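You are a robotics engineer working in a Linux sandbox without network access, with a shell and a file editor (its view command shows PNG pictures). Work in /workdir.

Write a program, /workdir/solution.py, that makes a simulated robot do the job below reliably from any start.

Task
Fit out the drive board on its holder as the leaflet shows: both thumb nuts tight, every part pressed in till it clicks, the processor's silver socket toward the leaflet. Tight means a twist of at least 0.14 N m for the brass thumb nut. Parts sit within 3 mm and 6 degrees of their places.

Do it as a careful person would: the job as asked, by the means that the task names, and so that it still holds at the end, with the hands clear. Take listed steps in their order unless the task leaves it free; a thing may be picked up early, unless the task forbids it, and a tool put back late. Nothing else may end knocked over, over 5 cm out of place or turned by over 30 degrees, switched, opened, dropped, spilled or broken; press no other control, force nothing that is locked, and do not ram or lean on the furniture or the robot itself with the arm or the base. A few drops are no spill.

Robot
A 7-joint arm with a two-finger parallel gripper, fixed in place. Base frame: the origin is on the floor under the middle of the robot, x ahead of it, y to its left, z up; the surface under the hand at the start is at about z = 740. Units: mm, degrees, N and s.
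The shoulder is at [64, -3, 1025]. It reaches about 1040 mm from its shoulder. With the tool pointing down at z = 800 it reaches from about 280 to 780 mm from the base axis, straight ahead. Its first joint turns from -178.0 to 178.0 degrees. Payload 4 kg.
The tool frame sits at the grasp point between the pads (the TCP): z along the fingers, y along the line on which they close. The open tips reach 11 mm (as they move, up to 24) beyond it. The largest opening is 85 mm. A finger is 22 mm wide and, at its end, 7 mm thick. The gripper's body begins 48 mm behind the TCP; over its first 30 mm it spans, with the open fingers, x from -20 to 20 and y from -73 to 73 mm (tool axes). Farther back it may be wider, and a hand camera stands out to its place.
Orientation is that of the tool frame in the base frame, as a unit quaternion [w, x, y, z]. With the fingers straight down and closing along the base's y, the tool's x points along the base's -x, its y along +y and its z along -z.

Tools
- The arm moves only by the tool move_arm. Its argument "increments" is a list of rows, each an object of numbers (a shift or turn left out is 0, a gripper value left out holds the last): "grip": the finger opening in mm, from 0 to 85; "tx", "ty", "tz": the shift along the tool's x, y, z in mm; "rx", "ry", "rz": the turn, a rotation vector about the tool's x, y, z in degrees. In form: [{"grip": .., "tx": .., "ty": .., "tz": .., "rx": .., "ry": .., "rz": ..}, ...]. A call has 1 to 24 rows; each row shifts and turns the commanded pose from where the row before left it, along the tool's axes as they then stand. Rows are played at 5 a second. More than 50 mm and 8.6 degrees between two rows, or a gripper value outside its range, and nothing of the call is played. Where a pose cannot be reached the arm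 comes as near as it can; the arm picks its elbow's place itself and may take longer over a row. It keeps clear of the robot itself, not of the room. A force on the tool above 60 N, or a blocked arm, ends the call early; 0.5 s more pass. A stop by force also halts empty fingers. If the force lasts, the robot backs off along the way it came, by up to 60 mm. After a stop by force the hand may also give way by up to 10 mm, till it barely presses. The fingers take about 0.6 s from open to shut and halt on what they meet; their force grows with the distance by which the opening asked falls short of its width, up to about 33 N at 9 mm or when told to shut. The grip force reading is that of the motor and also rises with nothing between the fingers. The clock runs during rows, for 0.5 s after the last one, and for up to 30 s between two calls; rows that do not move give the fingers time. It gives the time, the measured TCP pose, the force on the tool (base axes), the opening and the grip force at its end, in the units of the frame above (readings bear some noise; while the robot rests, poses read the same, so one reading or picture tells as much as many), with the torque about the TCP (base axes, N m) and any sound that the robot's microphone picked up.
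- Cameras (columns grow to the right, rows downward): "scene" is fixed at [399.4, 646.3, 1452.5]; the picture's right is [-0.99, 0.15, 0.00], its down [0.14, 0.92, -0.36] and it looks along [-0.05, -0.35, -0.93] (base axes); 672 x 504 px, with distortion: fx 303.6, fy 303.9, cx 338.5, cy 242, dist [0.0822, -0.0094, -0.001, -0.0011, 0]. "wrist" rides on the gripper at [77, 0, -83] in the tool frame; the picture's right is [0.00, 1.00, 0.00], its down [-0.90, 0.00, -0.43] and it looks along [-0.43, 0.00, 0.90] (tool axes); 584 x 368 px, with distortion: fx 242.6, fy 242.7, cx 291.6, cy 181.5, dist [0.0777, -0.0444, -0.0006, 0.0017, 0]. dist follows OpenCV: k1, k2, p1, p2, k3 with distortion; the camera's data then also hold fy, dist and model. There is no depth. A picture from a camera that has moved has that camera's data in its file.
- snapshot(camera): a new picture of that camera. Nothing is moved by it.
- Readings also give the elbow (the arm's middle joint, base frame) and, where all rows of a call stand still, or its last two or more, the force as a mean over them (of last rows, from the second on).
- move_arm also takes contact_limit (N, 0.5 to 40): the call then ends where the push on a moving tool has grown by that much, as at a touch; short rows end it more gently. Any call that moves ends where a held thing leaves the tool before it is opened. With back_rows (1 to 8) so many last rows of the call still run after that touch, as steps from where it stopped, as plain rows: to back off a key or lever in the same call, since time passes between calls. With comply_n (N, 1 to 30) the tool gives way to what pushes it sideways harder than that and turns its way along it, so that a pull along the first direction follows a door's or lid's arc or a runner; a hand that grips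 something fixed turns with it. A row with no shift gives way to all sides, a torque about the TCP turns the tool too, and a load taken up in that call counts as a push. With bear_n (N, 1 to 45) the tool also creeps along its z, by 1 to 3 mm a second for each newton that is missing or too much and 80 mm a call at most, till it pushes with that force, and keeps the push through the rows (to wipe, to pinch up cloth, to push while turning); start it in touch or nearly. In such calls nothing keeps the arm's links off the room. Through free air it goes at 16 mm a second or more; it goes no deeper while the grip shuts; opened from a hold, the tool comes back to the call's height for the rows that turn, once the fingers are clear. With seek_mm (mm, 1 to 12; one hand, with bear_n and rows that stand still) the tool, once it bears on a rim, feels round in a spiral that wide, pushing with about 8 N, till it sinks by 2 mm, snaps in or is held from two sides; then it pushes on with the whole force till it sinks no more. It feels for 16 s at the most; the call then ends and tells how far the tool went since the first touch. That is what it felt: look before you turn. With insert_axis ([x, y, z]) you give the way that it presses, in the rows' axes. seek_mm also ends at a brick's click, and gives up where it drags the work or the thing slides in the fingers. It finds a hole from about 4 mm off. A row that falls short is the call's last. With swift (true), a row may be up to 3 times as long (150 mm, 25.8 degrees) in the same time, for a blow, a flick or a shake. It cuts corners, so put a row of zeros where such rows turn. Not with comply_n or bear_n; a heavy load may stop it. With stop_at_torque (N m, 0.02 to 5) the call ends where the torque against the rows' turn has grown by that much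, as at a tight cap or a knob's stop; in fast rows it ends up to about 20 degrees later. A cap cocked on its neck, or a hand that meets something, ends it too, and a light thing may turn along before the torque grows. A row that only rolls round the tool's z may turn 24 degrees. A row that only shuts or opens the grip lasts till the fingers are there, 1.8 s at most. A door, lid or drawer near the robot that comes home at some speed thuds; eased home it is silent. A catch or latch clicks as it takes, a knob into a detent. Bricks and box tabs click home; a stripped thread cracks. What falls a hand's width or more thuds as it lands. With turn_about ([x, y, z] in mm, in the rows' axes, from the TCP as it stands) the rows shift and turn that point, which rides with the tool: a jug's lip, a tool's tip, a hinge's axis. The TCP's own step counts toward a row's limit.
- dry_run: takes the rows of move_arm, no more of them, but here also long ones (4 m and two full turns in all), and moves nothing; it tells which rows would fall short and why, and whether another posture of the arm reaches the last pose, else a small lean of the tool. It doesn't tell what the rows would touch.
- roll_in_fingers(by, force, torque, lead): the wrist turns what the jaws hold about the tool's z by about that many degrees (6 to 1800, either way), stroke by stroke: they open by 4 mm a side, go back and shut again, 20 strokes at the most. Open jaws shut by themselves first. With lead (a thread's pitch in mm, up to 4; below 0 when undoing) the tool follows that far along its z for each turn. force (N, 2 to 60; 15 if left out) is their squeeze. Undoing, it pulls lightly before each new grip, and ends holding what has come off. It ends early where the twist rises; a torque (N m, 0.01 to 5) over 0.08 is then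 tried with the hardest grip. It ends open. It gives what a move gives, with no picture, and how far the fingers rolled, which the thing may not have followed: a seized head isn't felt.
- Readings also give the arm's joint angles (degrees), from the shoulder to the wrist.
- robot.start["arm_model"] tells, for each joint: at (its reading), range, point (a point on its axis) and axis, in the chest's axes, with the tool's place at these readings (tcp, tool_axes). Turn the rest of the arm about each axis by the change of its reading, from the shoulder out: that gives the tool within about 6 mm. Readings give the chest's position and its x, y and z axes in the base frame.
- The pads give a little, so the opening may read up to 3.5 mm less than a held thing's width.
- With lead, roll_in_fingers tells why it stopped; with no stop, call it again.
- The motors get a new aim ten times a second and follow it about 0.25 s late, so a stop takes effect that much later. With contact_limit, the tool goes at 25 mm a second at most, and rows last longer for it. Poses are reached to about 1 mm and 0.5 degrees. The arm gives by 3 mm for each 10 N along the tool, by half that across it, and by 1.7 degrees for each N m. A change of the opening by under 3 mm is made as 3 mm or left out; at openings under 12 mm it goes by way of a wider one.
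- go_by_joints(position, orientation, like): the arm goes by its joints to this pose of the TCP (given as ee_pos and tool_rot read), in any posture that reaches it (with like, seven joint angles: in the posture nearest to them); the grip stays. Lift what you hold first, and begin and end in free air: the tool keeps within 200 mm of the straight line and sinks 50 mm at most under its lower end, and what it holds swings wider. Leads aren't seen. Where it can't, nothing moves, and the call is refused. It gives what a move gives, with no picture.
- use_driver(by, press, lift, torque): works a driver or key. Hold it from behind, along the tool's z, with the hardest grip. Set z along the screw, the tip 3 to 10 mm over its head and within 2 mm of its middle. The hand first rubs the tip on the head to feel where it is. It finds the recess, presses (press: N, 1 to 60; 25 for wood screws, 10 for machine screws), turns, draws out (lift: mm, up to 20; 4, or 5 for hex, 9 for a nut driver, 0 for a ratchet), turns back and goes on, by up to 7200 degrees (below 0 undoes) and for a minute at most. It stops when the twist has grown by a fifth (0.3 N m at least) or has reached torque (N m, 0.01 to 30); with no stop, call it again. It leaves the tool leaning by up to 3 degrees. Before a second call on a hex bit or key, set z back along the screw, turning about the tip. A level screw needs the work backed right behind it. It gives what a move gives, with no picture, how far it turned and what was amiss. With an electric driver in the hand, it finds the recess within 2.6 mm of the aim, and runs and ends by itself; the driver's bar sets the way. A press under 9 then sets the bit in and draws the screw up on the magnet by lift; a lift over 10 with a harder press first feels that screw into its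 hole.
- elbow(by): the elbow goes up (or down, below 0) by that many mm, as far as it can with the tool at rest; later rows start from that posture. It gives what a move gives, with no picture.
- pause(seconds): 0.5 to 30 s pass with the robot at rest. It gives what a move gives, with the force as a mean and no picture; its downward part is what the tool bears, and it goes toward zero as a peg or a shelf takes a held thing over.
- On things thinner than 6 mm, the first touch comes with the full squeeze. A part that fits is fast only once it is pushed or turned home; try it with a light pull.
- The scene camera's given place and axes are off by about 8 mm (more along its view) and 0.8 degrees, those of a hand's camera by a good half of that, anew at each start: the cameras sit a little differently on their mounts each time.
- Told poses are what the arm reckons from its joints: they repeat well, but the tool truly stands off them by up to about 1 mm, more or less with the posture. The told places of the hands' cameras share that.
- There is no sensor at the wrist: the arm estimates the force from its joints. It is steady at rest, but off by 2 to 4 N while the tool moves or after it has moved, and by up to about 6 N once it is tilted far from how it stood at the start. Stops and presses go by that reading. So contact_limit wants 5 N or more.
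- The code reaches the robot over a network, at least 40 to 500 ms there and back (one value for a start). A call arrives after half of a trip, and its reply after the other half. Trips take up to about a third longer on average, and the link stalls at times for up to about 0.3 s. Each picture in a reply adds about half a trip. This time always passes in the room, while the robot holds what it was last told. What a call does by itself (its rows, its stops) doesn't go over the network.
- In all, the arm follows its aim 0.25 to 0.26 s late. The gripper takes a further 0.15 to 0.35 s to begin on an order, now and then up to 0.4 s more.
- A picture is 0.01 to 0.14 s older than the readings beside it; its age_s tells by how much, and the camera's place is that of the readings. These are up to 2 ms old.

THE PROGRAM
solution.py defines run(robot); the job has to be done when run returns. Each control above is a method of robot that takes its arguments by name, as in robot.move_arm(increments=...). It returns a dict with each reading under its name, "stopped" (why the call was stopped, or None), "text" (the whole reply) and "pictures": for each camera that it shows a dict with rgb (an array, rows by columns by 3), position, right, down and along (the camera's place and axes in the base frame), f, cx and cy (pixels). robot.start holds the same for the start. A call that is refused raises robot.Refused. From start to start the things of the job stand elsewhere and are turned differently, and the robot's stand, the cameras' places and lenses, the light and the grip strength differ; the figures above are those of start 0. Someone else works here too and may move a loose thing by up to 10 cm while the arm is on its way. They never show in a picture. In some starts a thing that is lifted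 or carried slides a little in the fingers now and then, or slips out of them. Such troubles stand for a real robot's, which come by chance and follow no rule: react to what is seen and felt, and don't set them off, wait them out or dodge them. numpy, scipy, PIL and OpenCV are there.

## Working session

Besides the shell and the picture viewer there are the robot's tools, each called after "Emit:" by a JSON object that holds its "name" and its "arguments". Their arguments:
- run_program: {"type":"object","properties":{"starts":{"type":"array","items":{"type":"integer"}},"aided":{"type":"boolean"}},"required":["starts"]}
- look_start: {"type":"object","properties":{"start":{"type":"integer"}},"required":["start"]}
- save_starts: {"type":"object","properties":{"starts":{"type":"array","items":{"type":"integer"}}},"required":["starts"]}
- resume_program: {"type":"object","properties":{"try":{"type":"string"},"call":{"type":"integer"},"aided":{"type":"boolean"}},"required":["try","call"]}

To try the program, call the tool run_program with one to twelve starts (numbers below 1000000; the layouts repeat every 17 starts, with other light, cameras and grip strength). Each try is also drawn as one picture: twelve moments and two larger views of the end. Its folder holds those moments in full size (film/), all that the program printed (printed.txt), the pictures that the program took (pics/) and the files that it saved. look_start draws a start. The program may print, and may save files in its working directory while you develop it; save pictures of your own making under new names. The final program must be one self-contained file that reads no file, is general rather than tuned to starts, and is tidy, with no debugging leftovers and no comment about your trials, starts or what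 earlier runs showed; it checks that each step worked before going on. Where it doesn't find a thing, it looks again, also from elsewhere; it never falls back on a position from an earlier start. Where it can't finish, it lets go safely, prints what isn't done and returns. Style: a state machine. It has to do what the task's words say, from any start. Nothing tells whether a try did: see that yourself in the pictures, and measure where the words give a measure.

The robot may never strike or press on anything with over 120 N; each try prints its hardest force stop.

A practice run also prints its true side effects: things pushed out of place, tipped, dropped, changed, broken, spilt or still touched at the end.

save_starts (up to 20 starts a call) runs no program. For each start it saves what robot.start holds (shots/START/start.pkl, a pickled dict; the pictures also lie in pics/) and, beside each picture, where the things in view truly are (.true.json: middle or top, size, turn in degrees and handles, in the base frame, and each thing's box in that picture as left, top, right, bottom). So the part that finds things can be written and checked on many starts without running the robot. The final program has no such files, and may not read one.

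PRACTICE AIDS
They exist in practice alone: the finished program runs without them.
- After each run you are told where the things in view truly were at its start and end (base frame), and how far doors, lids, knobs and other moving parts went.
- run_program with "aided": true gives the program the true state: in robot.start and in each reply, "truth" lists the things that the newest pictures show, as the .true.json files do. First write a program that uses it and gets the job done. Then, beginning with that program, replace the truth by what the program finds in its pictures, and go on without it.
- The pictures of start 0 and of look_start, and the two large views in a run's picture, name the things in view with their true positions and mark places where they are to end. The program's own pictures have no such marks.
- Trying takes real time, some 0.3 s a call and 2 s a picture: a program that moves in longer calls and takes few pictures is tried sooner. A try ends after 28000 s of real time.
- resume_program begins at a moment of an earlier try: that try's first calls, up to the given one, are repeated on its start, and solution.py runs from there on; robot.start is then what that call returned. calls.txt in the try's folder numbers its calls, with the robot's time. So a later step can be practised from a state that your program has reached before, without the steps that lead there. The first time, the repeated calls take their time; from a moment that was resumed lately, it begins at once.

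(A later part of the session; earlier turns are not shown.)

```bash
cd /workdir/dev; wc -l src/*.py; cat src/80_job.py
```

```text
   100 src/10_geometry.py
   163 src/20_render.py
   183 src/30_fit.py
   204 src/40_arm.py
    41 src/50_parts.py
    44 src/52_board.py
    87 src/53_kinds.py
    76 src/55_view.py
   159 src/60_ground.py
   113 src/65_locate.py
   138 src/66_recognise.py
   214 src/70_room.py
   518 src/80_job.py
  2040 total
# ---------------------------------------------------------------------------
# The job, as a state machine: each state is a method that returns the next state
# ---------------------------------------------------------------------------

# Places on the table to look at, as distance and bearings from the shoulder.
SURVEYS = (((560, (56, 22, -12)), (780, (-10, 15, 40, 62)), (340, (50, -5))),
           ((450, (-25, 5, 35, 70)), (670, (72, 48, 26, 3, -22)), (860, (-5, 18, 40))))
# Heading, height and lean of the hand for the views of the holder.
ROUND_THE_HOLDER = ((-135, 170, 0), (-45, 170, 0), (45, 170, 0), (135, 170, 0), (135, 70, 0), (45, 70, 0), (-45, 70, 0),
                    (-135, 70, 0), (-90, 90, 25), (-90, 90, -35), (90, 90, -35), (90, 90, 25))
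CLOSE_UP, WIDE_VIEW, SURVEY_VIEW = 155, 240, 340
NUT_PITCH, NUT_TURNS, ROLL_START = 0.8, 6, 55
LIGHT_SQUEEZE, HARD_SQUEEZE, FIRM_TORQUE, ENOUGH_TORQUE = 15, 60, 0.25, 0.15
# Rising pushes, each with the size of its wiggle, that coax a part into its socket.
COAXING = ((5, 0), (5, 2), (7, 2.5), (9, 3.5), (11, 3.5), (13, 3), (15, 2.5))
KNOB_TURNS = (0, 30, 60, 90, 120, 150, 135, 105, 75, 45, 15, -15)
PICKS_PER_STEP, MISHAPS_PER_STEP = 12, 10


def ring(radius, count):
    return [radius * toward(360 * index / count) for index in range(count)]


class GiveUp(Exception):
    """The present step can't be done."""


class Job:
    def __init__(self, robot):
        self.robot, self.arm = robot, Arm(robot)
        self.optics = Optics(robot.start["pictures"]["wrist"])
        self.ground, self.surveyed, self.surveys = Ground(), [], 0
        self.holder = self.board = None
        self.todo, self.done = list(STEPS), []
        self.known = []
        self.part = self.last_seen = self.close_up = self.move = self.hold = None
        self.picks = self.mishaps = self.clicks = 0
        self.turn_known = True
        self.room = self.map_room()

    def run(self):
        state = self.begin
        while state:
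            try:
                state = state()
            except (Interrupted, self.robot.Refused) as trouble:
                print(f"Interrupted: {trouble}")
                self.mishaps += 1
                state = self.recover if self.mishaps < MISHAPS_PER_STEP else self.finish
            except GiveUp as reason:
                print(f"Giving up: {reason}")
                state = self.finish

    # What is where

    @property
    def step(self):
        return self.todo[0]

    @property
    def seat(self):
        if self.step.kind is BOARDS:
            return raised(self.holder, POST_TOP + BOARD_THICKNESS)
        return self.board @ self.step.seat

    def furniture(self):
        return [(shape, pose) for shape, pose in ((HOLDER, self.holder), (BOARD, self.board)) if pose is not None]

    def bodies(self):
        return self.furniture() + [(step.kind.shape, self.board @ step.seat) for step in self.done[1:]]

    def bodies_near(self, spot):
        return [(shape, pose) for shape, pose in self.furniture() if apart(pose[:3, 3], spot) < 190]

    def map_room(self, slack=0):
        return Room(self.arm.kinematics, self.ground, self.ground.heights(self.bodies(), self.holder, slack))

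    # Getting about and looking

    def travel(self, pose, opening=None):
        points = hand_points(round(self.arm.opening), round(max(opening or 0, self.arm.opening)))
        if self.hold is not None:
            points = np.vstack([points, carry(self.hold, self.step.kind.shape.corners), self.held_bulk()])
        for _ in range(2):
            self.arm.follow(self.room.route(self.arm.aim, pose, points) + [pose], opening=opening)
            if self.arm.arrived():
                return
        raise Interrupted("the arm fell short of a pose")

    def held_bulk(self):
        shape = self.step.kind.shape
        return carry(self.hold, lattice(*zip(shape.low, shape.high), 25))

    def look(self):
        view = View(self.robot.snapshot(camera="wrist")["pictures"]["wrist"], self.optics)
        self.arm.seen_at(view.hand)
        return view

    def look_at(self, spot, distance, opening=None, **how):
        self.travel(self.room.lookout(spot, distance, round(opening or self.arm.opening), self.optics.mount, **how), opening)
        return self.look()

    def note(self, view):
        self.ground.add(view, self.bodies())
        self.room = self.map_room()
        return view

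    def look_over_table(self):
        for distance, bearings in SURVEYS[self.surveys % len(SURVEYS)]:
            for angle in bearings:
                spot = np.array([*(self.arm.kinematics.shoulder + distance * toward(angle))[:2], TABLE])
                self.surveyed.append(self.look_at(spot, SURVEY_VIEW))
                self.ground.add(self.surveyed[-1], self.bodies())
        self.surveys += 1
        self.room = self.map_room()

    # States: getting to know the table

    def begin(self):
        above = self.arm.pose[:3, 3]
        self.arm.by_joints(downward((*above[:2], TABLE + 270), bearing(above - self.arm.kinematics.shoulder)))
        return self.survey

    def survey(self):
        if self.surveys >= 3:
            raise GiveUp("the holder is not to be seen")
        self.look_over_table()
        return self.measure_holder if self.ground.holders() else self.survey

    def measure_holder(self):
        holder = self.ground.holders()[0]
        if holder[0, 1] < 0:
            holder = holder @ turn(Z, 180)
        self.holder, views = holder, []
        self.ground.wipe(HOLDER, holder, 8)
        self.room = self.map_room()
        for heading, height, lean in ROUND_THE_HOLDER:
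            pose = downward(holder[:3, 3] + height * Z, bearing(holder[:3, 3] - self.arm.kinematics.shoulder) + heading, lean)
            if self.room.clears(pose, 85):
                self.travel(pose)
                views.append(self.look())
        self.holder, error = calibrate(views + [view for view in self.surveyed if view.shows(holder[:3, 3], -20)], holder)
        if len(views) < 6 or error > 0.6:
            self.holder, self.optics.mount = None, TOLD_MOUNT
            return self.survey
        self.ground = Ground()
        for view in self.surveyed + views[:4]:
            self.ground.add(view, self.bodies())
        self.ground.wipe(HOLDER, self.holder, 4)
        self.room = self.map_room()
        return self.find

    # States: finding the step's part

    def find(self):
        if self.step.kind is BOARDS:
            return self.find_board
        for spot in self.leads():
            self.part = self.examine(spot)
            if self.part is not None:
                self.last_seen = carry(self.part, self.step.kind.shape.middle)
                self.turn_known = self.step.kind is not BUZZERS
                return self.plan
        raise GiveUp(f"the {self.step.name} is not to be seen")

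    def find_board(self):
        if self.board is not None:
            last, self.board = self.board, None
            self.note(self.look_at(last[:3, 3], SURVEY_VIEW))
        for _ in range(3):
            for guess in self.ground.boards():
                view = self.look_at(guess[:3, 3], WIDE_VIEW)
                pose = search_board(view, raised(guess, BOARD_THICKNESS))
                if pose is not None:
                    self.part = self.board = pose
                    self.ground.wipe(BOARD, pose, 6)
                    self.note(view)
                    return self.plan
            self.look_over_table()
        raise GiveUp("the board is not to be seen")

    def leads(self):
        """Places where the part may lie, the likeliest first. When they run out, the table is looked over again."""
        kind = self.step.kind
        if self.last_seen is not None:
            yield self.last_seen
            for swing in (0, 90):
                self.note(self.look_at(self.last_seen, WIDE_VIEW + 40, swing=swing))
        yield from [spot for spot, other in self.known if other is kind]
        centre, reach = (self.holder[:3, 3], 340) if self.last_seen is None else (self.last_seen, 130)
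        for attempt in range(3):
            tried = [spot for spot, other in self.known if other is not kind and attempt == 0]
            for _ in range(8 + 8 * (kind.colour in ("black", "white"))):
                spots = [spot for spot in self.ground.candidates(kind.colour, self.holder, centre, reach)
                         if all(apart(spot, other) > 16 for other in tried)]
                if not spots:
                    break
                tried.append(spots[0])
                yield spots[0]
            self.look_over_table()
            reach = 340

    def examine(self, spot):
        """Looks closely at a spot; returns the pose of the step's part if that is what lies there."""
        kind = self.step.kind
        self.known = [(place, other) for place, other in self.known if apart(place, spot) > 12]
        view = self.close_up = self.note(self.look_at(np.array([*spot[:2], TABLE]), CLOSE_UP))
        spot = self.ground.middle(spot, kind.colour, norm(kind.shape.high - kind.shape.low) / 2)
        if spot is None:
            return None
        rivals = [other for other in {step.kind for step in self.todo} - {kind} if self.ground.hints(spot, other.colour)]
        handled = self.last_seen is not None
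        expected = self.part if self.part is not None and apart(carry(self.part, kind.shape.middle), spot) < 10 else None
        match = recognise(view, self.bodies_near(spot), spot, kind, rivals, expected, handled)
        if match is None or match.flaw > (1 if expected is not None else 0.75 if handled or lies_as_usual(match) else 0.3):
            return None
        if match.kind is not kind:
            self.known.append((spot, match.kind))
            return None
        return self.by_its_windows(match.pose, expected) if kind is TERMINALS and on_end(match.pose) else match.pose

    def by_its_windows(self, pose, expected):
        """A terminal block on end looks the same from above either way round; how it was left or a look at its side tells."""
        either, spot = [pose, pose @ turn(Z, 180)], np.array([*pose[:2, 3], TABLE])
        if expected is not None and on_end(expected) and not DEV.get('side'):
            return max(either, key=lambda turned: turned[:3, 0] @ expected[:3, 0])
        slanting = max((downward(spot + 90 * Z, bearing(turned[:3, 1]), 35) for turned in either), key=self.arm.kinematics.leeway)
        view, bodies = self.look_at(spot, CLOSE_UP, like=slanting), self.bodies_near(spot)
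        matches = judge([view], bodies, spot, [(TERMINALS, polish([view, self.close_up], bodies, TERMINALS, turned)) for turned in either])
        return matches[0].pose if matches else None

    # States: taking it

    def plan(self):
        self.picks += 1
        if self.picks > PICKS_PER_STEP:
            raise GiveUp(f"the {self.step.name} won't go in")
        self.move = self.choose_move()
        if not self.move.to_seat:
            self.note(self.look_at(self.move.goal[:3, 3], WIDE_VIEW))
            self.move = self.choose_move()
        return self.pick

    def choose_move(self):
        kind = self.step.kind
        self.ground.wipe(kind.shape, self.part, 5)
        for slack in (0, 2, 5):
            self.room = self.map_room(slack)
            move = Planner(self.room, kind, self.seat, self.holder).next_move(self.part, self.turn_known)
            if move:
                return move
        raise GiveUp(f"there is no way to take the {self.step.name}")

    def pick(self):
        kind, grasp, part = self.step.kind, self.move.grasp, self.move.part
        view = self.look_at(carry(part, kind.shape.middle), WIDE_VIEW - 50 if kind is BOARDS else CLOSE_UP,
                            spread_for(grasp.width), like=part @ grasp.tool)
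        part = self.still_there(view, part)
        if part is None:
            return self.find
        tool = part @ grasp.tool
        self.travel(raised(tool, 24))
        if np.ptp(carry(part, kind.shape.corners)[:, 2]) < 8:
            lift = self.feel_table(tool, grasp.width)
            tool, part = raised(tool, lift), raised(part, lift)
        else:
            self.arm.settle(tool, 0.3 if self.move.to_seat else 0.6, contact_limit=12)
            if self.arm.pose[2, 3] > tool[2, 3] + 2:
                raise Interrupted("the fingers stand on something")
        with contextlib.suppress(Interrupted):
            self.arm.grip(grasp.width - 4)
        self.arm.grip(0)
        if not -(2 if self.move.to_seat else 0.6 * grasp.width) < self.arm.opening - grasp.width < 2.5:
            raise Interrupted(f"the fingers did not close on the {self.step.name}")
        self.hold = nudge(difference(self.arm.pose, tool) * (1, 0, 1, 0, 1, 0)) @ inverse(grasp.tool)
        self.move = self.move._replace(part=part)
        if kind is BOARDS:
            self.board = None
            self.room = self.map_room()
        elif self.move.to_seat:
            self.hold = shift(self.slide(self.look())[0] * X) @ self.hold
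        if self.move.to_seat:
            return self.align
        return self.read_pins if not self.turn_known and on_end(part) and shows_pins(grasp) else self.set_down

    def slide(self, view):
        """How far the held part shows off its place along the pads, and by how much tilted."""
        shape = self.step.kind.shape
        seen = held_pose(view, shape, self.hold, self.arm.opening)
        return (carry(seen, shape.middle) - carry(self.hold, shape.middle))[0], rotation_vector(seen @ inverse(self.hold))[1]

    def still_there(self, view, part):
        """The part's pose as the last look before the grasp shows it; None if it has been moved."""
        kind = self.step.kind
        if kind is BOARDS:
            pose, _ = locate_board(view, part, (2, 2, 1, 0.3, 0.3, 1))
            return pose if shows_board(view, pose) else None
        spot = carry(part, kind.shape.middle)
        bodies = self.bodies_near(spot)
        pose = polish([view], bodies, kind, part)
        matches = judge([view], bodies, np.array([*spot[:2], TABLE]), [(kind, pose)])
        if not matches or matches[0].flaw > 1 or norm(difference(part, pose)[:3]) > 3.5:
            return None
        return pose if -view.camera[2, 2] > 0.8 else polish([view, self.close_up], bodies, kind, part)

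    def feel_table(self, tool, width):
        """Lowers the open fingers round a flat part till they touch the table, and lifts them just off it.

        Returns how much higher than expected the table is."""
        lowest = carry(tool, hand_points(width, width))[:, 2].min() - TABLE
        self.arm.settle(raised(tool, 3), 0.5, contact_limit=12)
        self.arm.rise(-6, step=2)
        touch = self.arm.pose[2, 3] + (tip_reach(width) - tip_reach(spread_for(width))) * -tool[2, 2]
        lift = touch + lowest - tool[2, 3]
        if abs(lift) > 2.5:
            raise Interrupted("the fingers stand on something")
        self.arm.rise(touch + lowest - self.arm.aim[2, 3])
        return lift

    # States: leaving it on the table

    def set_down(self):
        self.leave(self.move.goal)
        return self.find

    def read_pins(self):
        """Finds how a round part is turned, from its pins against the bare table, and sets it down."""
        goal = self.move.goal
        for swing in (0, 60, -60):
            view = self.look_at(np.array([*goal[:2, 3], TABLE]), WIDE_VIEW, swing=swing, rise=-0.2)
            yaw, match = turn_of_pins(view, self.hold, self.arm.opening)
            if match > 0.75:
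                self.leave(goal)
                self.part, self.turn_known = goal @ turn(Z, yaw), True
                return self.plan
        raise Interrupted("the buzzer's pins do not show")

    def leave(self, goal):
        tool = goal @ self.move.grasp.tool
        self.travel(raised(tool, 24))
        self.arm.lower(raised(tool, -1), 12)
        self.part, self.last_seen = goal, carry(goal, self.step.kind.shape.middle)
        if self.step.kind is BOARDS:
            self.board = goal
        self.let_go()

    def let_go(self, spare=SPREAD):
        self.hold = None
        self.arm.grip(min(self.arm.opening + spare, 85))
        self.room = self.map_room()

    # States: fitting it

    def align(self):
        """Looks at the seat, and at the part in the fingers, from the posture in which it will go in."""
        kind = self.step.kind
        tool = self.move.goal @ inverse(self.hold)
        if kind is BOARDS:
            self.travel(raised(tool, 35))
            view = self.look()
            across = abs(self.hold[1, :3])
            pose, _ = locate_board(view, view.hand @ self.hold, np.r_[3 - 2.7 * across, 0.1 + 3 * across], searches=(8, 4, 2.5))
            if not shows_board(view, pose) or norm(difference(view.hand @ self.hold, pose)[3:]) > 4:
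                raise Interrupted("the board has slid in the fingers")
            self.hold = inverse(view.hand) @ pose
            return self.insert
        goal = inverse(self.board) @ self.move.goal
        view = self.look_at(self.seat[:3, 3], CLOSE_UP, like=tool)
        slide, tilt = self.slide(view)
        if abs(slide) > 1.3 or (abs(tilt) > 8 and kind is not BUZZERS):
            raise Interrupted(f"the {self.step.name} has slid in the fingers")
        board, share = locate_board(view, self.board, (1.5, 1.5, 0.5, 0.1, 0.1, 0.2), self.standing())
        if share > 0.4:
            self.board = board
        self.move = self.move._replace(goal=self.board @ goal)
        return self.insert

    def standing(self):
        """The solids of the fitted parts, by their sockets."""
        return {tuple(step.seat[:2, 3].astype(int)): shifted(step.kind.shape.solids, *step.seat[:3, 3]) for step in self.done[1:]}

    def insert(self):
        """Tries the part at its seat and at places close by. The knob, whose flat-sided bore is hidden, is tried at every turn."""
        kind, goal = self.step.kind, self.move.goal
        self.travel(raised(goal @ inverse(self.hold), kind.entry + 10))
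        self.clicks = self.arm.clicks
        if kind is KNOBS:
            for angle in np.multiply(KNOB_TURNS, -1 if self.arm.last_joint > 0 else 1):
                self.move = self.move._replace(goal=goal @ turn(Z, angle))
                if self.sinks(self.move.goal, COAXING[:4], 3.2):
                    return self.press
        elif any(self.sinks(shift(offset) @ goal, COAXING, 2.2) for offset in [np.zeros(3)] + ring(1.7, 4)):
            return {BOARDS: self.lay_board, NUTS: self.tighten}.get(kind, self.press)
        raise Interrupted(f"the {self.step.name} does not find its seat")

    def sinks(self, place, pushes, depth):
        """Sets the part on a place and wiggles it under rising pushes. Lifts it off again unless it goes in that deep."""
        kind, tool = self.step.kind, place @ inverse(self.hold)
        self.arm.settle(raised(tool, kind.entry + 2), 0.35, 0.2 if kind is BOARDS else 0.5, 3)
        self.arm.rise(-2.5)
        for force, wiggle in pushes:
            self.bear(tool, min(self.height(), kind.entry), force, wiggle)
            if self.height() < kind.entry - 3.2:
                break
        if self.height() < kind.entry - depth or self.clicked:
            return True
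        self.arm.follow([self.arm.pose, raised(self.arm.pose, 5)])
        return False

    @property
    def clicked(self):
        return self.arm.clicks > self.clicks

    def height(self):
        """How far the held part is over its seat."""
        return (self.arm.pose @ self.hold)[2, 3] - self.move.goal[2, 3]

    def bear(self, tool, height, force, wiggle=0):
        self.arm.bear(raised(tool, height), force, wiggle, self.seat[:3, 3] + height * Z)

    def push(self, tool, forces, wiggle):
        """Pushes down harder and harder till it clicks, sees the part home, and takes the push off."""
        for force in forces:
            home = self.clicked
            self.bear(tool, self.arm.pose[2, 3] - tool[2, 3], force, 0 if home or force == forces[0] else wiggle)
            if home:
                break
        self.arm.move(self.arm.pose)

    def lay_board(self):
        tool = self.move.goal @ inverse(self.hold)
        for wiggle in (0, 1.5, 2.5):
            self.bear(tool, max(0, self.height() - 8), 6, wiggle)
            if self.height() < 1.5:
                break
        if self.height() > 3:
            raise Interrupted("the board sticks on the studs")
        self.arm.move(self.arm.pose)
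        self.board = self.seat
        self.let_go()
        view = self.look_at(self.board[:3, 3], WIDE_VIEW - 40)
        board, share = locate_board(view, self.board, (2, 2, 2, 2, 2, 1))
        error = difference(self.seat, board)
        if share < 0.5 or norm(error[:3]) > 2.5 or norm(error[3:]) > 2:
            self.board = board
            raise Interrupted("the board is not down on its posts")
        self.board = self.seat @ nudge(error * (1, 1, 0, 0, 0, 1))
        return self.next_step

    def tighten(self):
        """Leaves the nut on its stud, runs it down, turns it as firmly as the fingers can, and checks the twist that it takes."""
        tool = self.move.goal @ inverse(self.hold)
        self.bear(tool, 5, 6)
        self.arm.move(self.arm.pose)
        self.let_go()
        self.last_seen = tool[:3, 3]
        tool = placed(tool, (*self.seat[:2, 3], tool[2, 3]))
        tool = tool @ turn(Z, self.arm.kinematics.joints(tool)[6] - ROLL_START)
        for turns_left in range(NUT_TURNS, 0, -2):
            self.arm.roll(raised(tool, NUT_PITCH * turns_left - 1), 720, LIGHT_SQUEEZE, FIRM_TORQUE, NUT_PITCH)
        for _ in range(8):
            self.arm.roll(tool, 140, HARD_SQUEEZE, FIRM_TORQUE, NUT_PITCH)
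            if self.arm.roll(tool, 45, HARD_SQUEEZE, ENOUGH_TORQUE, NUT_PITCH):
                return self.next_step
        raise GiveUp(f"the {self.step.name} does not get tight")

    def press(self):
        """Presses the part home: in the grip, and with the shut fingertips if that gives no click."""
        kind, goal = self.step.kind, self.move.goal
        tool = goal @ inverse(self.hold)
        self.push(tool, (13, 16, 19, 22), 1.5)
        height = self.height()
        self.let_go(6)
        if not self.clicked:
            tips = downward(carry(goal, (0, 0, kind.shape.high[2] + tip_reach(0))), bearing(goal[:3, 1]) + 180)
            self.travel(raised(tips, 25))
            self.arm.grip(0)
            self.arm.settle(raised(tips, max(height, 0) + 2), 0.5)
            self.arm.rise(-2.5)
            self.push(tips, (12, 18, 25, 32, 36), 1)
            if not self.clicked:
                raise GiveUp(f"the {self.step.name} does not click")
        return self.next_step

    def next_step(self):
        self.done.append(self.todo.pop(0))
        print(f"Fitted: {self.done[-1].name}")
        self.part = self.last_seen = None
        self.picks = self.mishaps = 0
        self.room = self.map_room()
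        return self.find if self.todo else self.finish

    # States: when something has gone wrong, and the end

    def recover(self):
        """Puts what is still held back where it came from, and starts the step anew."""
        if self.hold is not None and self.arm.opening > 2:
            self.leave(self.move.part)
        else:
            if self.hold is not None:
                self.last_seen = self.arm.pose[:3, 3]
            self.let_go()
        self.arm.rise(30)
        return self.survey if self.holder is None else self.find

    def finish(self):
        try:
            if self.hold is not None:
                self.leave(self.move.part)
            self.arm.move(self.arm.kinematics.drawn_in(raised(self.arm.aim, 60)))
            self.travel(downward(self.arm.kinematics.shoulder + 420 * toward(45) - 60 * Z, 45), 85)
        except (Interrupted, self.robot.Refused) as trouble:
            print(f"Interrupted: {trouble}")
        print("Not done: " + ", ".join(step.name for step in self.todo) if self.todo else "All steps are done.")


def run(robot):
    Job(robot).run()
```

```bash
cd /workdir/dev; cat lg.sh; cat h1.py; cat o_goon.py o_short.py; cat build.sh; ls ../runs | tail -30
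```

```text
#!/bin/bash
# compact log: lg.sh run from-pattern to-pattern
grep -v "text [0-9.]* joints allow[^/]*$" /workdir/runs/$1/dbg.txt | sed -E 's/np\.float64\(([^)]*)\)/\1/g; s/array\(//g; s/ +/ /g; s/\[ /[/g; s/ \]/]/g; s/0\. /0 /g; s/0\.\]/0]/g' | sed -n "/${2:-.}/,/${3:-XXXX}/p" | cut -c1-${W:-150}


# ---- development hooks ----
import pickle, sys, time
np.set_printoptions(suppress=True, precision=2, linewidth=170)
import builtins, traceback
_F = open('dbg.txt', 'w')
def print(*a, **k):
    builtins.print(*a, file=_F, flush=True)
    if str(a[0]).startswith(('Not done', 'All steps', 'Giving')): builtins.print(*a)
LOG = []; DEV = dict(t=0, truth=None, calls=0)
def _wrap(cls, name, after=None, before=None):
    old = getattr(cls, name)
    def new(self, *a, **k):
        if before: before(self, *a, **k)
        r = old(self, *a, **k)
        if after: after(self, r, *a, **k)
        return r
    new.__name__ = name
    setattr(cls, name, new)
_PLAIN = ('t:', 'ee_pos', 'tool_rot', 'force', 'torque', 'gripper_width', 'grip_force', 'joint angles', 'elbow', 'chest', 'heard', 'mean force', 'joints allow')
def _take(arm, r, reply):
    DEV['t'] = reply['t']; DEV['reply'] = reply; DEV['gf'] = reply['grip_force']
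    odd = [l for l in reply.get('text', '').split('\n') if l and not l.startswith(_PLAIN)]
    if odd and reply['t'] > 0 and 'fingers rolled' not in reply: print('   text', reply['t'], ' / '.join(odd)[:260])
    if reply.get('heard'): print('   heard', reply['heard'], reply['t'])
_wrap(Arm, 'take', _take)
_KEY = {'board': 'drive board', 'thumb nut': 'nut', 'fuse': 'yellow fuse', 'red driver': 'red motor', 'purple driver': 'purple motor', 'white driver': 'white motor', 'terminal block': 'terminal', 'relay': 'orange relay'}
def _true(job, pose):
    k = job.step.kind; c = carry(pose, k.shape.middle)
    T = [t for t in DEV['truth'] or [] if _KEY.get(k.name, k.name) in t['name']]
    if not T: return ''
    t = min(T, key=lambda t: norm(t['centre'] - c))
    return f"err {c - t['centre']} yaw {t['yaw']} tilt {t['tilt']}"
def _look(job):
    r = job.robot.snapshot(camera='wrist'); p = r['pictures']['wrist']; DEV['truth'] = r.get('truth')
    view = View(p, job.optics); job.arm.seen_at(view.hand)
    f = sys._getframe(1); names = []
    while f and len(names) < 4: names.append(f.f_code.co_name); f = f.f_back
    name = [n for n in names if n not in ('look_at', 'new', 'note')][0]
    cv2.imwrite('v%03d.png' % len(LOG), p['rgb'][:, :, ::-1])
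    LOG.append(dict(name=name, step=len(job.done), pic={k: v for k, v in p.items() if k != 'rgb'}, hold=job.hold, part=job.part, board=job.board, holder=job.holder, opening=job.arm.opening,
                    truth=DEV['truth'], mount=job.optics.mount, t=DEV['t'], goal=job.move.goal if job.move else None, taken=job.move.part if job.move else None))
    pickle.dump(LOG, open('log.pkl', 'wb'))
    return view
Job.look = _look
def _state(name):
    _wrap(Job, name, before=lambda job: print(f"[{DEV['t']:.0f} v{len(LOG)}] {name} {job.step.name if job.todo else ''}", flush=True))
for _n in 'survey measure_holder recover finish'.split(): _state(_n)
_wrap(Job, 'measure_holder', lambda job, r: print('   holder', job.holder[:3, 3] if job.holder is not None else None, job.optics.mount[:3, 3] - TOLD_MOUNT[:3, 3]))
_rec = recognise
def recognise(view, bodies, spot, kind, rivals, *a):
    t0 = time.process_time(); m = _rec(view, bodies, spot, kind, rivals, *a)
    print(f"   v{len(LOG)-1} want {kind.name} at {spot[:2]}:", (m.kind.name, round(m.flaw, 2), 'up', m.pose[2, :3]) if m else None, len(rivals), '%.1fs' % (time.process_time() - t0))
    return m
def _plan(job, r):
    m = job.move; a, b = m.part @ m.grasp.tool, m.goal @ m.grasp.tool
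    print(f"[{DEV['t']:.0f}] plan {job.step.name}: {'FIT' if m.to_seat else 'put'} c{m.cost:.0f} w{m.grasp.width} lean {lean_of(a):.0f}>{lean_of(b):.0f} from {m.part[:2,3]} to {m.goal[:2,3]}", flush=True)
_wrap(Job, 'plan', _plan)
_jd = judge
def judge(*a):
    r = _jd(*a); DEV['flaw'] = r[0].flaw if r else None; DEV['flaws'] = [round(float(m.flaw), 2) for m in r[:2]]; return r
_lb = locate_board
def locate_board(*a, **k):
    r = _lb(*a, **k); DEV['share'] = r[1]; DEV['bd'] = difference(a[1], r[0]); return r
_wrap(Job, 'still_there', lambda job, r, view, part: print(f"   v{len(LOG)-1} refit", None if r is None else (difference(part, r), _true(job, r)), 'flaw', round(DEV.get('flaw') or 0, 2)))
_wrap(Job, 'feel_table', lambda job, r, *a: print('   table', round(r, 2)))
def _pick(job, r):
    job.hold is not None and print('   gripped', job.arm.opening, round(DEV['gf']), difference(inverse(job.move.grasp.tool), job.hold))
_wrap(Job, 'pick', _pick)
#_wrap(Job, 'pick', lambda job, r: job.hold is not None and print('   gripped', job.arm.opening, difference(inverse(job.move.grasp.tool), job.hold)))
_wrap(Job, 'align', lambda job, r: print(f"   v{len(LOG)-1} align share {DEV['share']:.2f}", DEV['bd'], job.arm.opening, _true(job, job.arm.pose @ job.hold) if job.hold is not None else ''))
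def _bear(job, r, tool, height, force, wiggle=0):
    arm = job.arm; p = job.seat[:3, 3] + height * Z
    ref = carry(arm.pose @ inverse(tool), job.seat[:3, 3]) - job.seat[:3, 3]
    print(f"   {sys._getframe(2).f_code.co_name.replace('sinks', 'insert')} {force} {wiggle} at {ref.round(1)} F {arm.force} w {arm.opening}")
_wrap(Job, 'bear', _bear)
def _rolled(arm, r, reply):
    if 'fingers rolled' in reply: DEV['roll'] = reply
_wrap(Arm, 'take', _rolled)
def _roll(arm, r, pose, *a):
    R = DEV['roll']; y = ''
    if DEV['truth'] is not None and a[0] < 700:
        y = [(t['centre'][2], t['yaw']) for t in DEV['job'].robot.snapshot(camera='wrist')['truth'] if 'nut' in t['name'] and apart(np.array(t['centre']), pose[:3, 3]) < 10]
    print('   roll', a[:3], R['fingers rolled'], r, (R['stopped'] or '')[:30] if not r else '', R['joint angles'][2::4], y)
_wrap(Arm, 'roll', _roll)
_tp = turn_of_pins
def turn_of_pins(view, hold, opening):
    r = _tp(view, hold, opening); job = DEV['job']
    T = [t for e in LOG if e['truth'] for t in e['truth'] if 'buzzer' in t['name'] and t['tilt'] < 3 and t['centre'][2] < 751]
    print('   pins', r[0], round(r[1], 2), 'err', T and round(wrap(2 * (r[0] - T[-1]['yaw'] + bearing(job.move.part[:3, 0]))) / 2))
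    return r
_wrap(Job, 'by_its_windows', lambda job, r, pose, expected: print('   windows', DEV.get('flaws'), r is not None and (round(bearing(r[:3, 0])), _true(job, r)), expected is not None and round(bearing(expected[:3, 0]))))
_wrap(Job, 'slide', lambda job, r, view: print(f"   v{len(LOG)-1} slide {r[0]:.1f} tilt {r[1]:.0f}"))
_arrived = Arm.arrived
def _arr(arm):
    e = difference(arm.aim, arm.pose); r = _arrived(arm)
    if not r: print('   short', DEV['t'], e, arm.pose[:3, 3], DEV['reply']['joint angles'], arm.kinematics.joints(arm.pose))
    return r
Arm.arrived = _arr
_wrap(Job, 'run', before=lambda job: DEV.update(job=job), after=lambda job, r: print('end t', DEV['t'], 'cpu', round(time.process_time())))
_run = run
def run(robot):
    try: _run(robot)
    except Exception:
        print(traceback.format_exc()[-1500:]); builtins.print('CRASH')

def _run_on(self):
    DEV['job'] = self
    state = self.begin
    while state:
        try:
            state = state()
        except (Interrupted, self.robot.Refused) as trouble:
            print(f"Interrupted: {trouble}")
            self.mishaps += 1
            state = self.recover if self.mishaps < 4 else self.next_step
            if state == self.next_step and self.hold is not None: self.let_go()
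        except GiveUp as reason:
            print(f"Giving up: {reason}")
            state = self.next_step if self.holder is not None else self.finish
    print('end t', DEV['t'], 'cpu', round(time.process_time()))
Job.run = _run_on

STEPS = tuple(STEPS[i] for i in (0, 1, 7, 10, 12))
DEV['side'] = True
#!/bin/bash
cd /workdir/dev; cat src/*.py "$@" > ../solution.py; python3 -m py_compile ../solution.py
038_start1
038_start12
038_start14
038_start16
038_start3
038_start5
038_start7
038_start8
039_start51
039_start52
039_start54
039_start55
039_start56
039_start57
039_start59
039_start60
039_start61
039_start62
039_start64
039_start65
040_start54
041_start54
042_start51
042_start53
042_start54
042_start56
042_start58
042_start60
042_start63
042_start65
```

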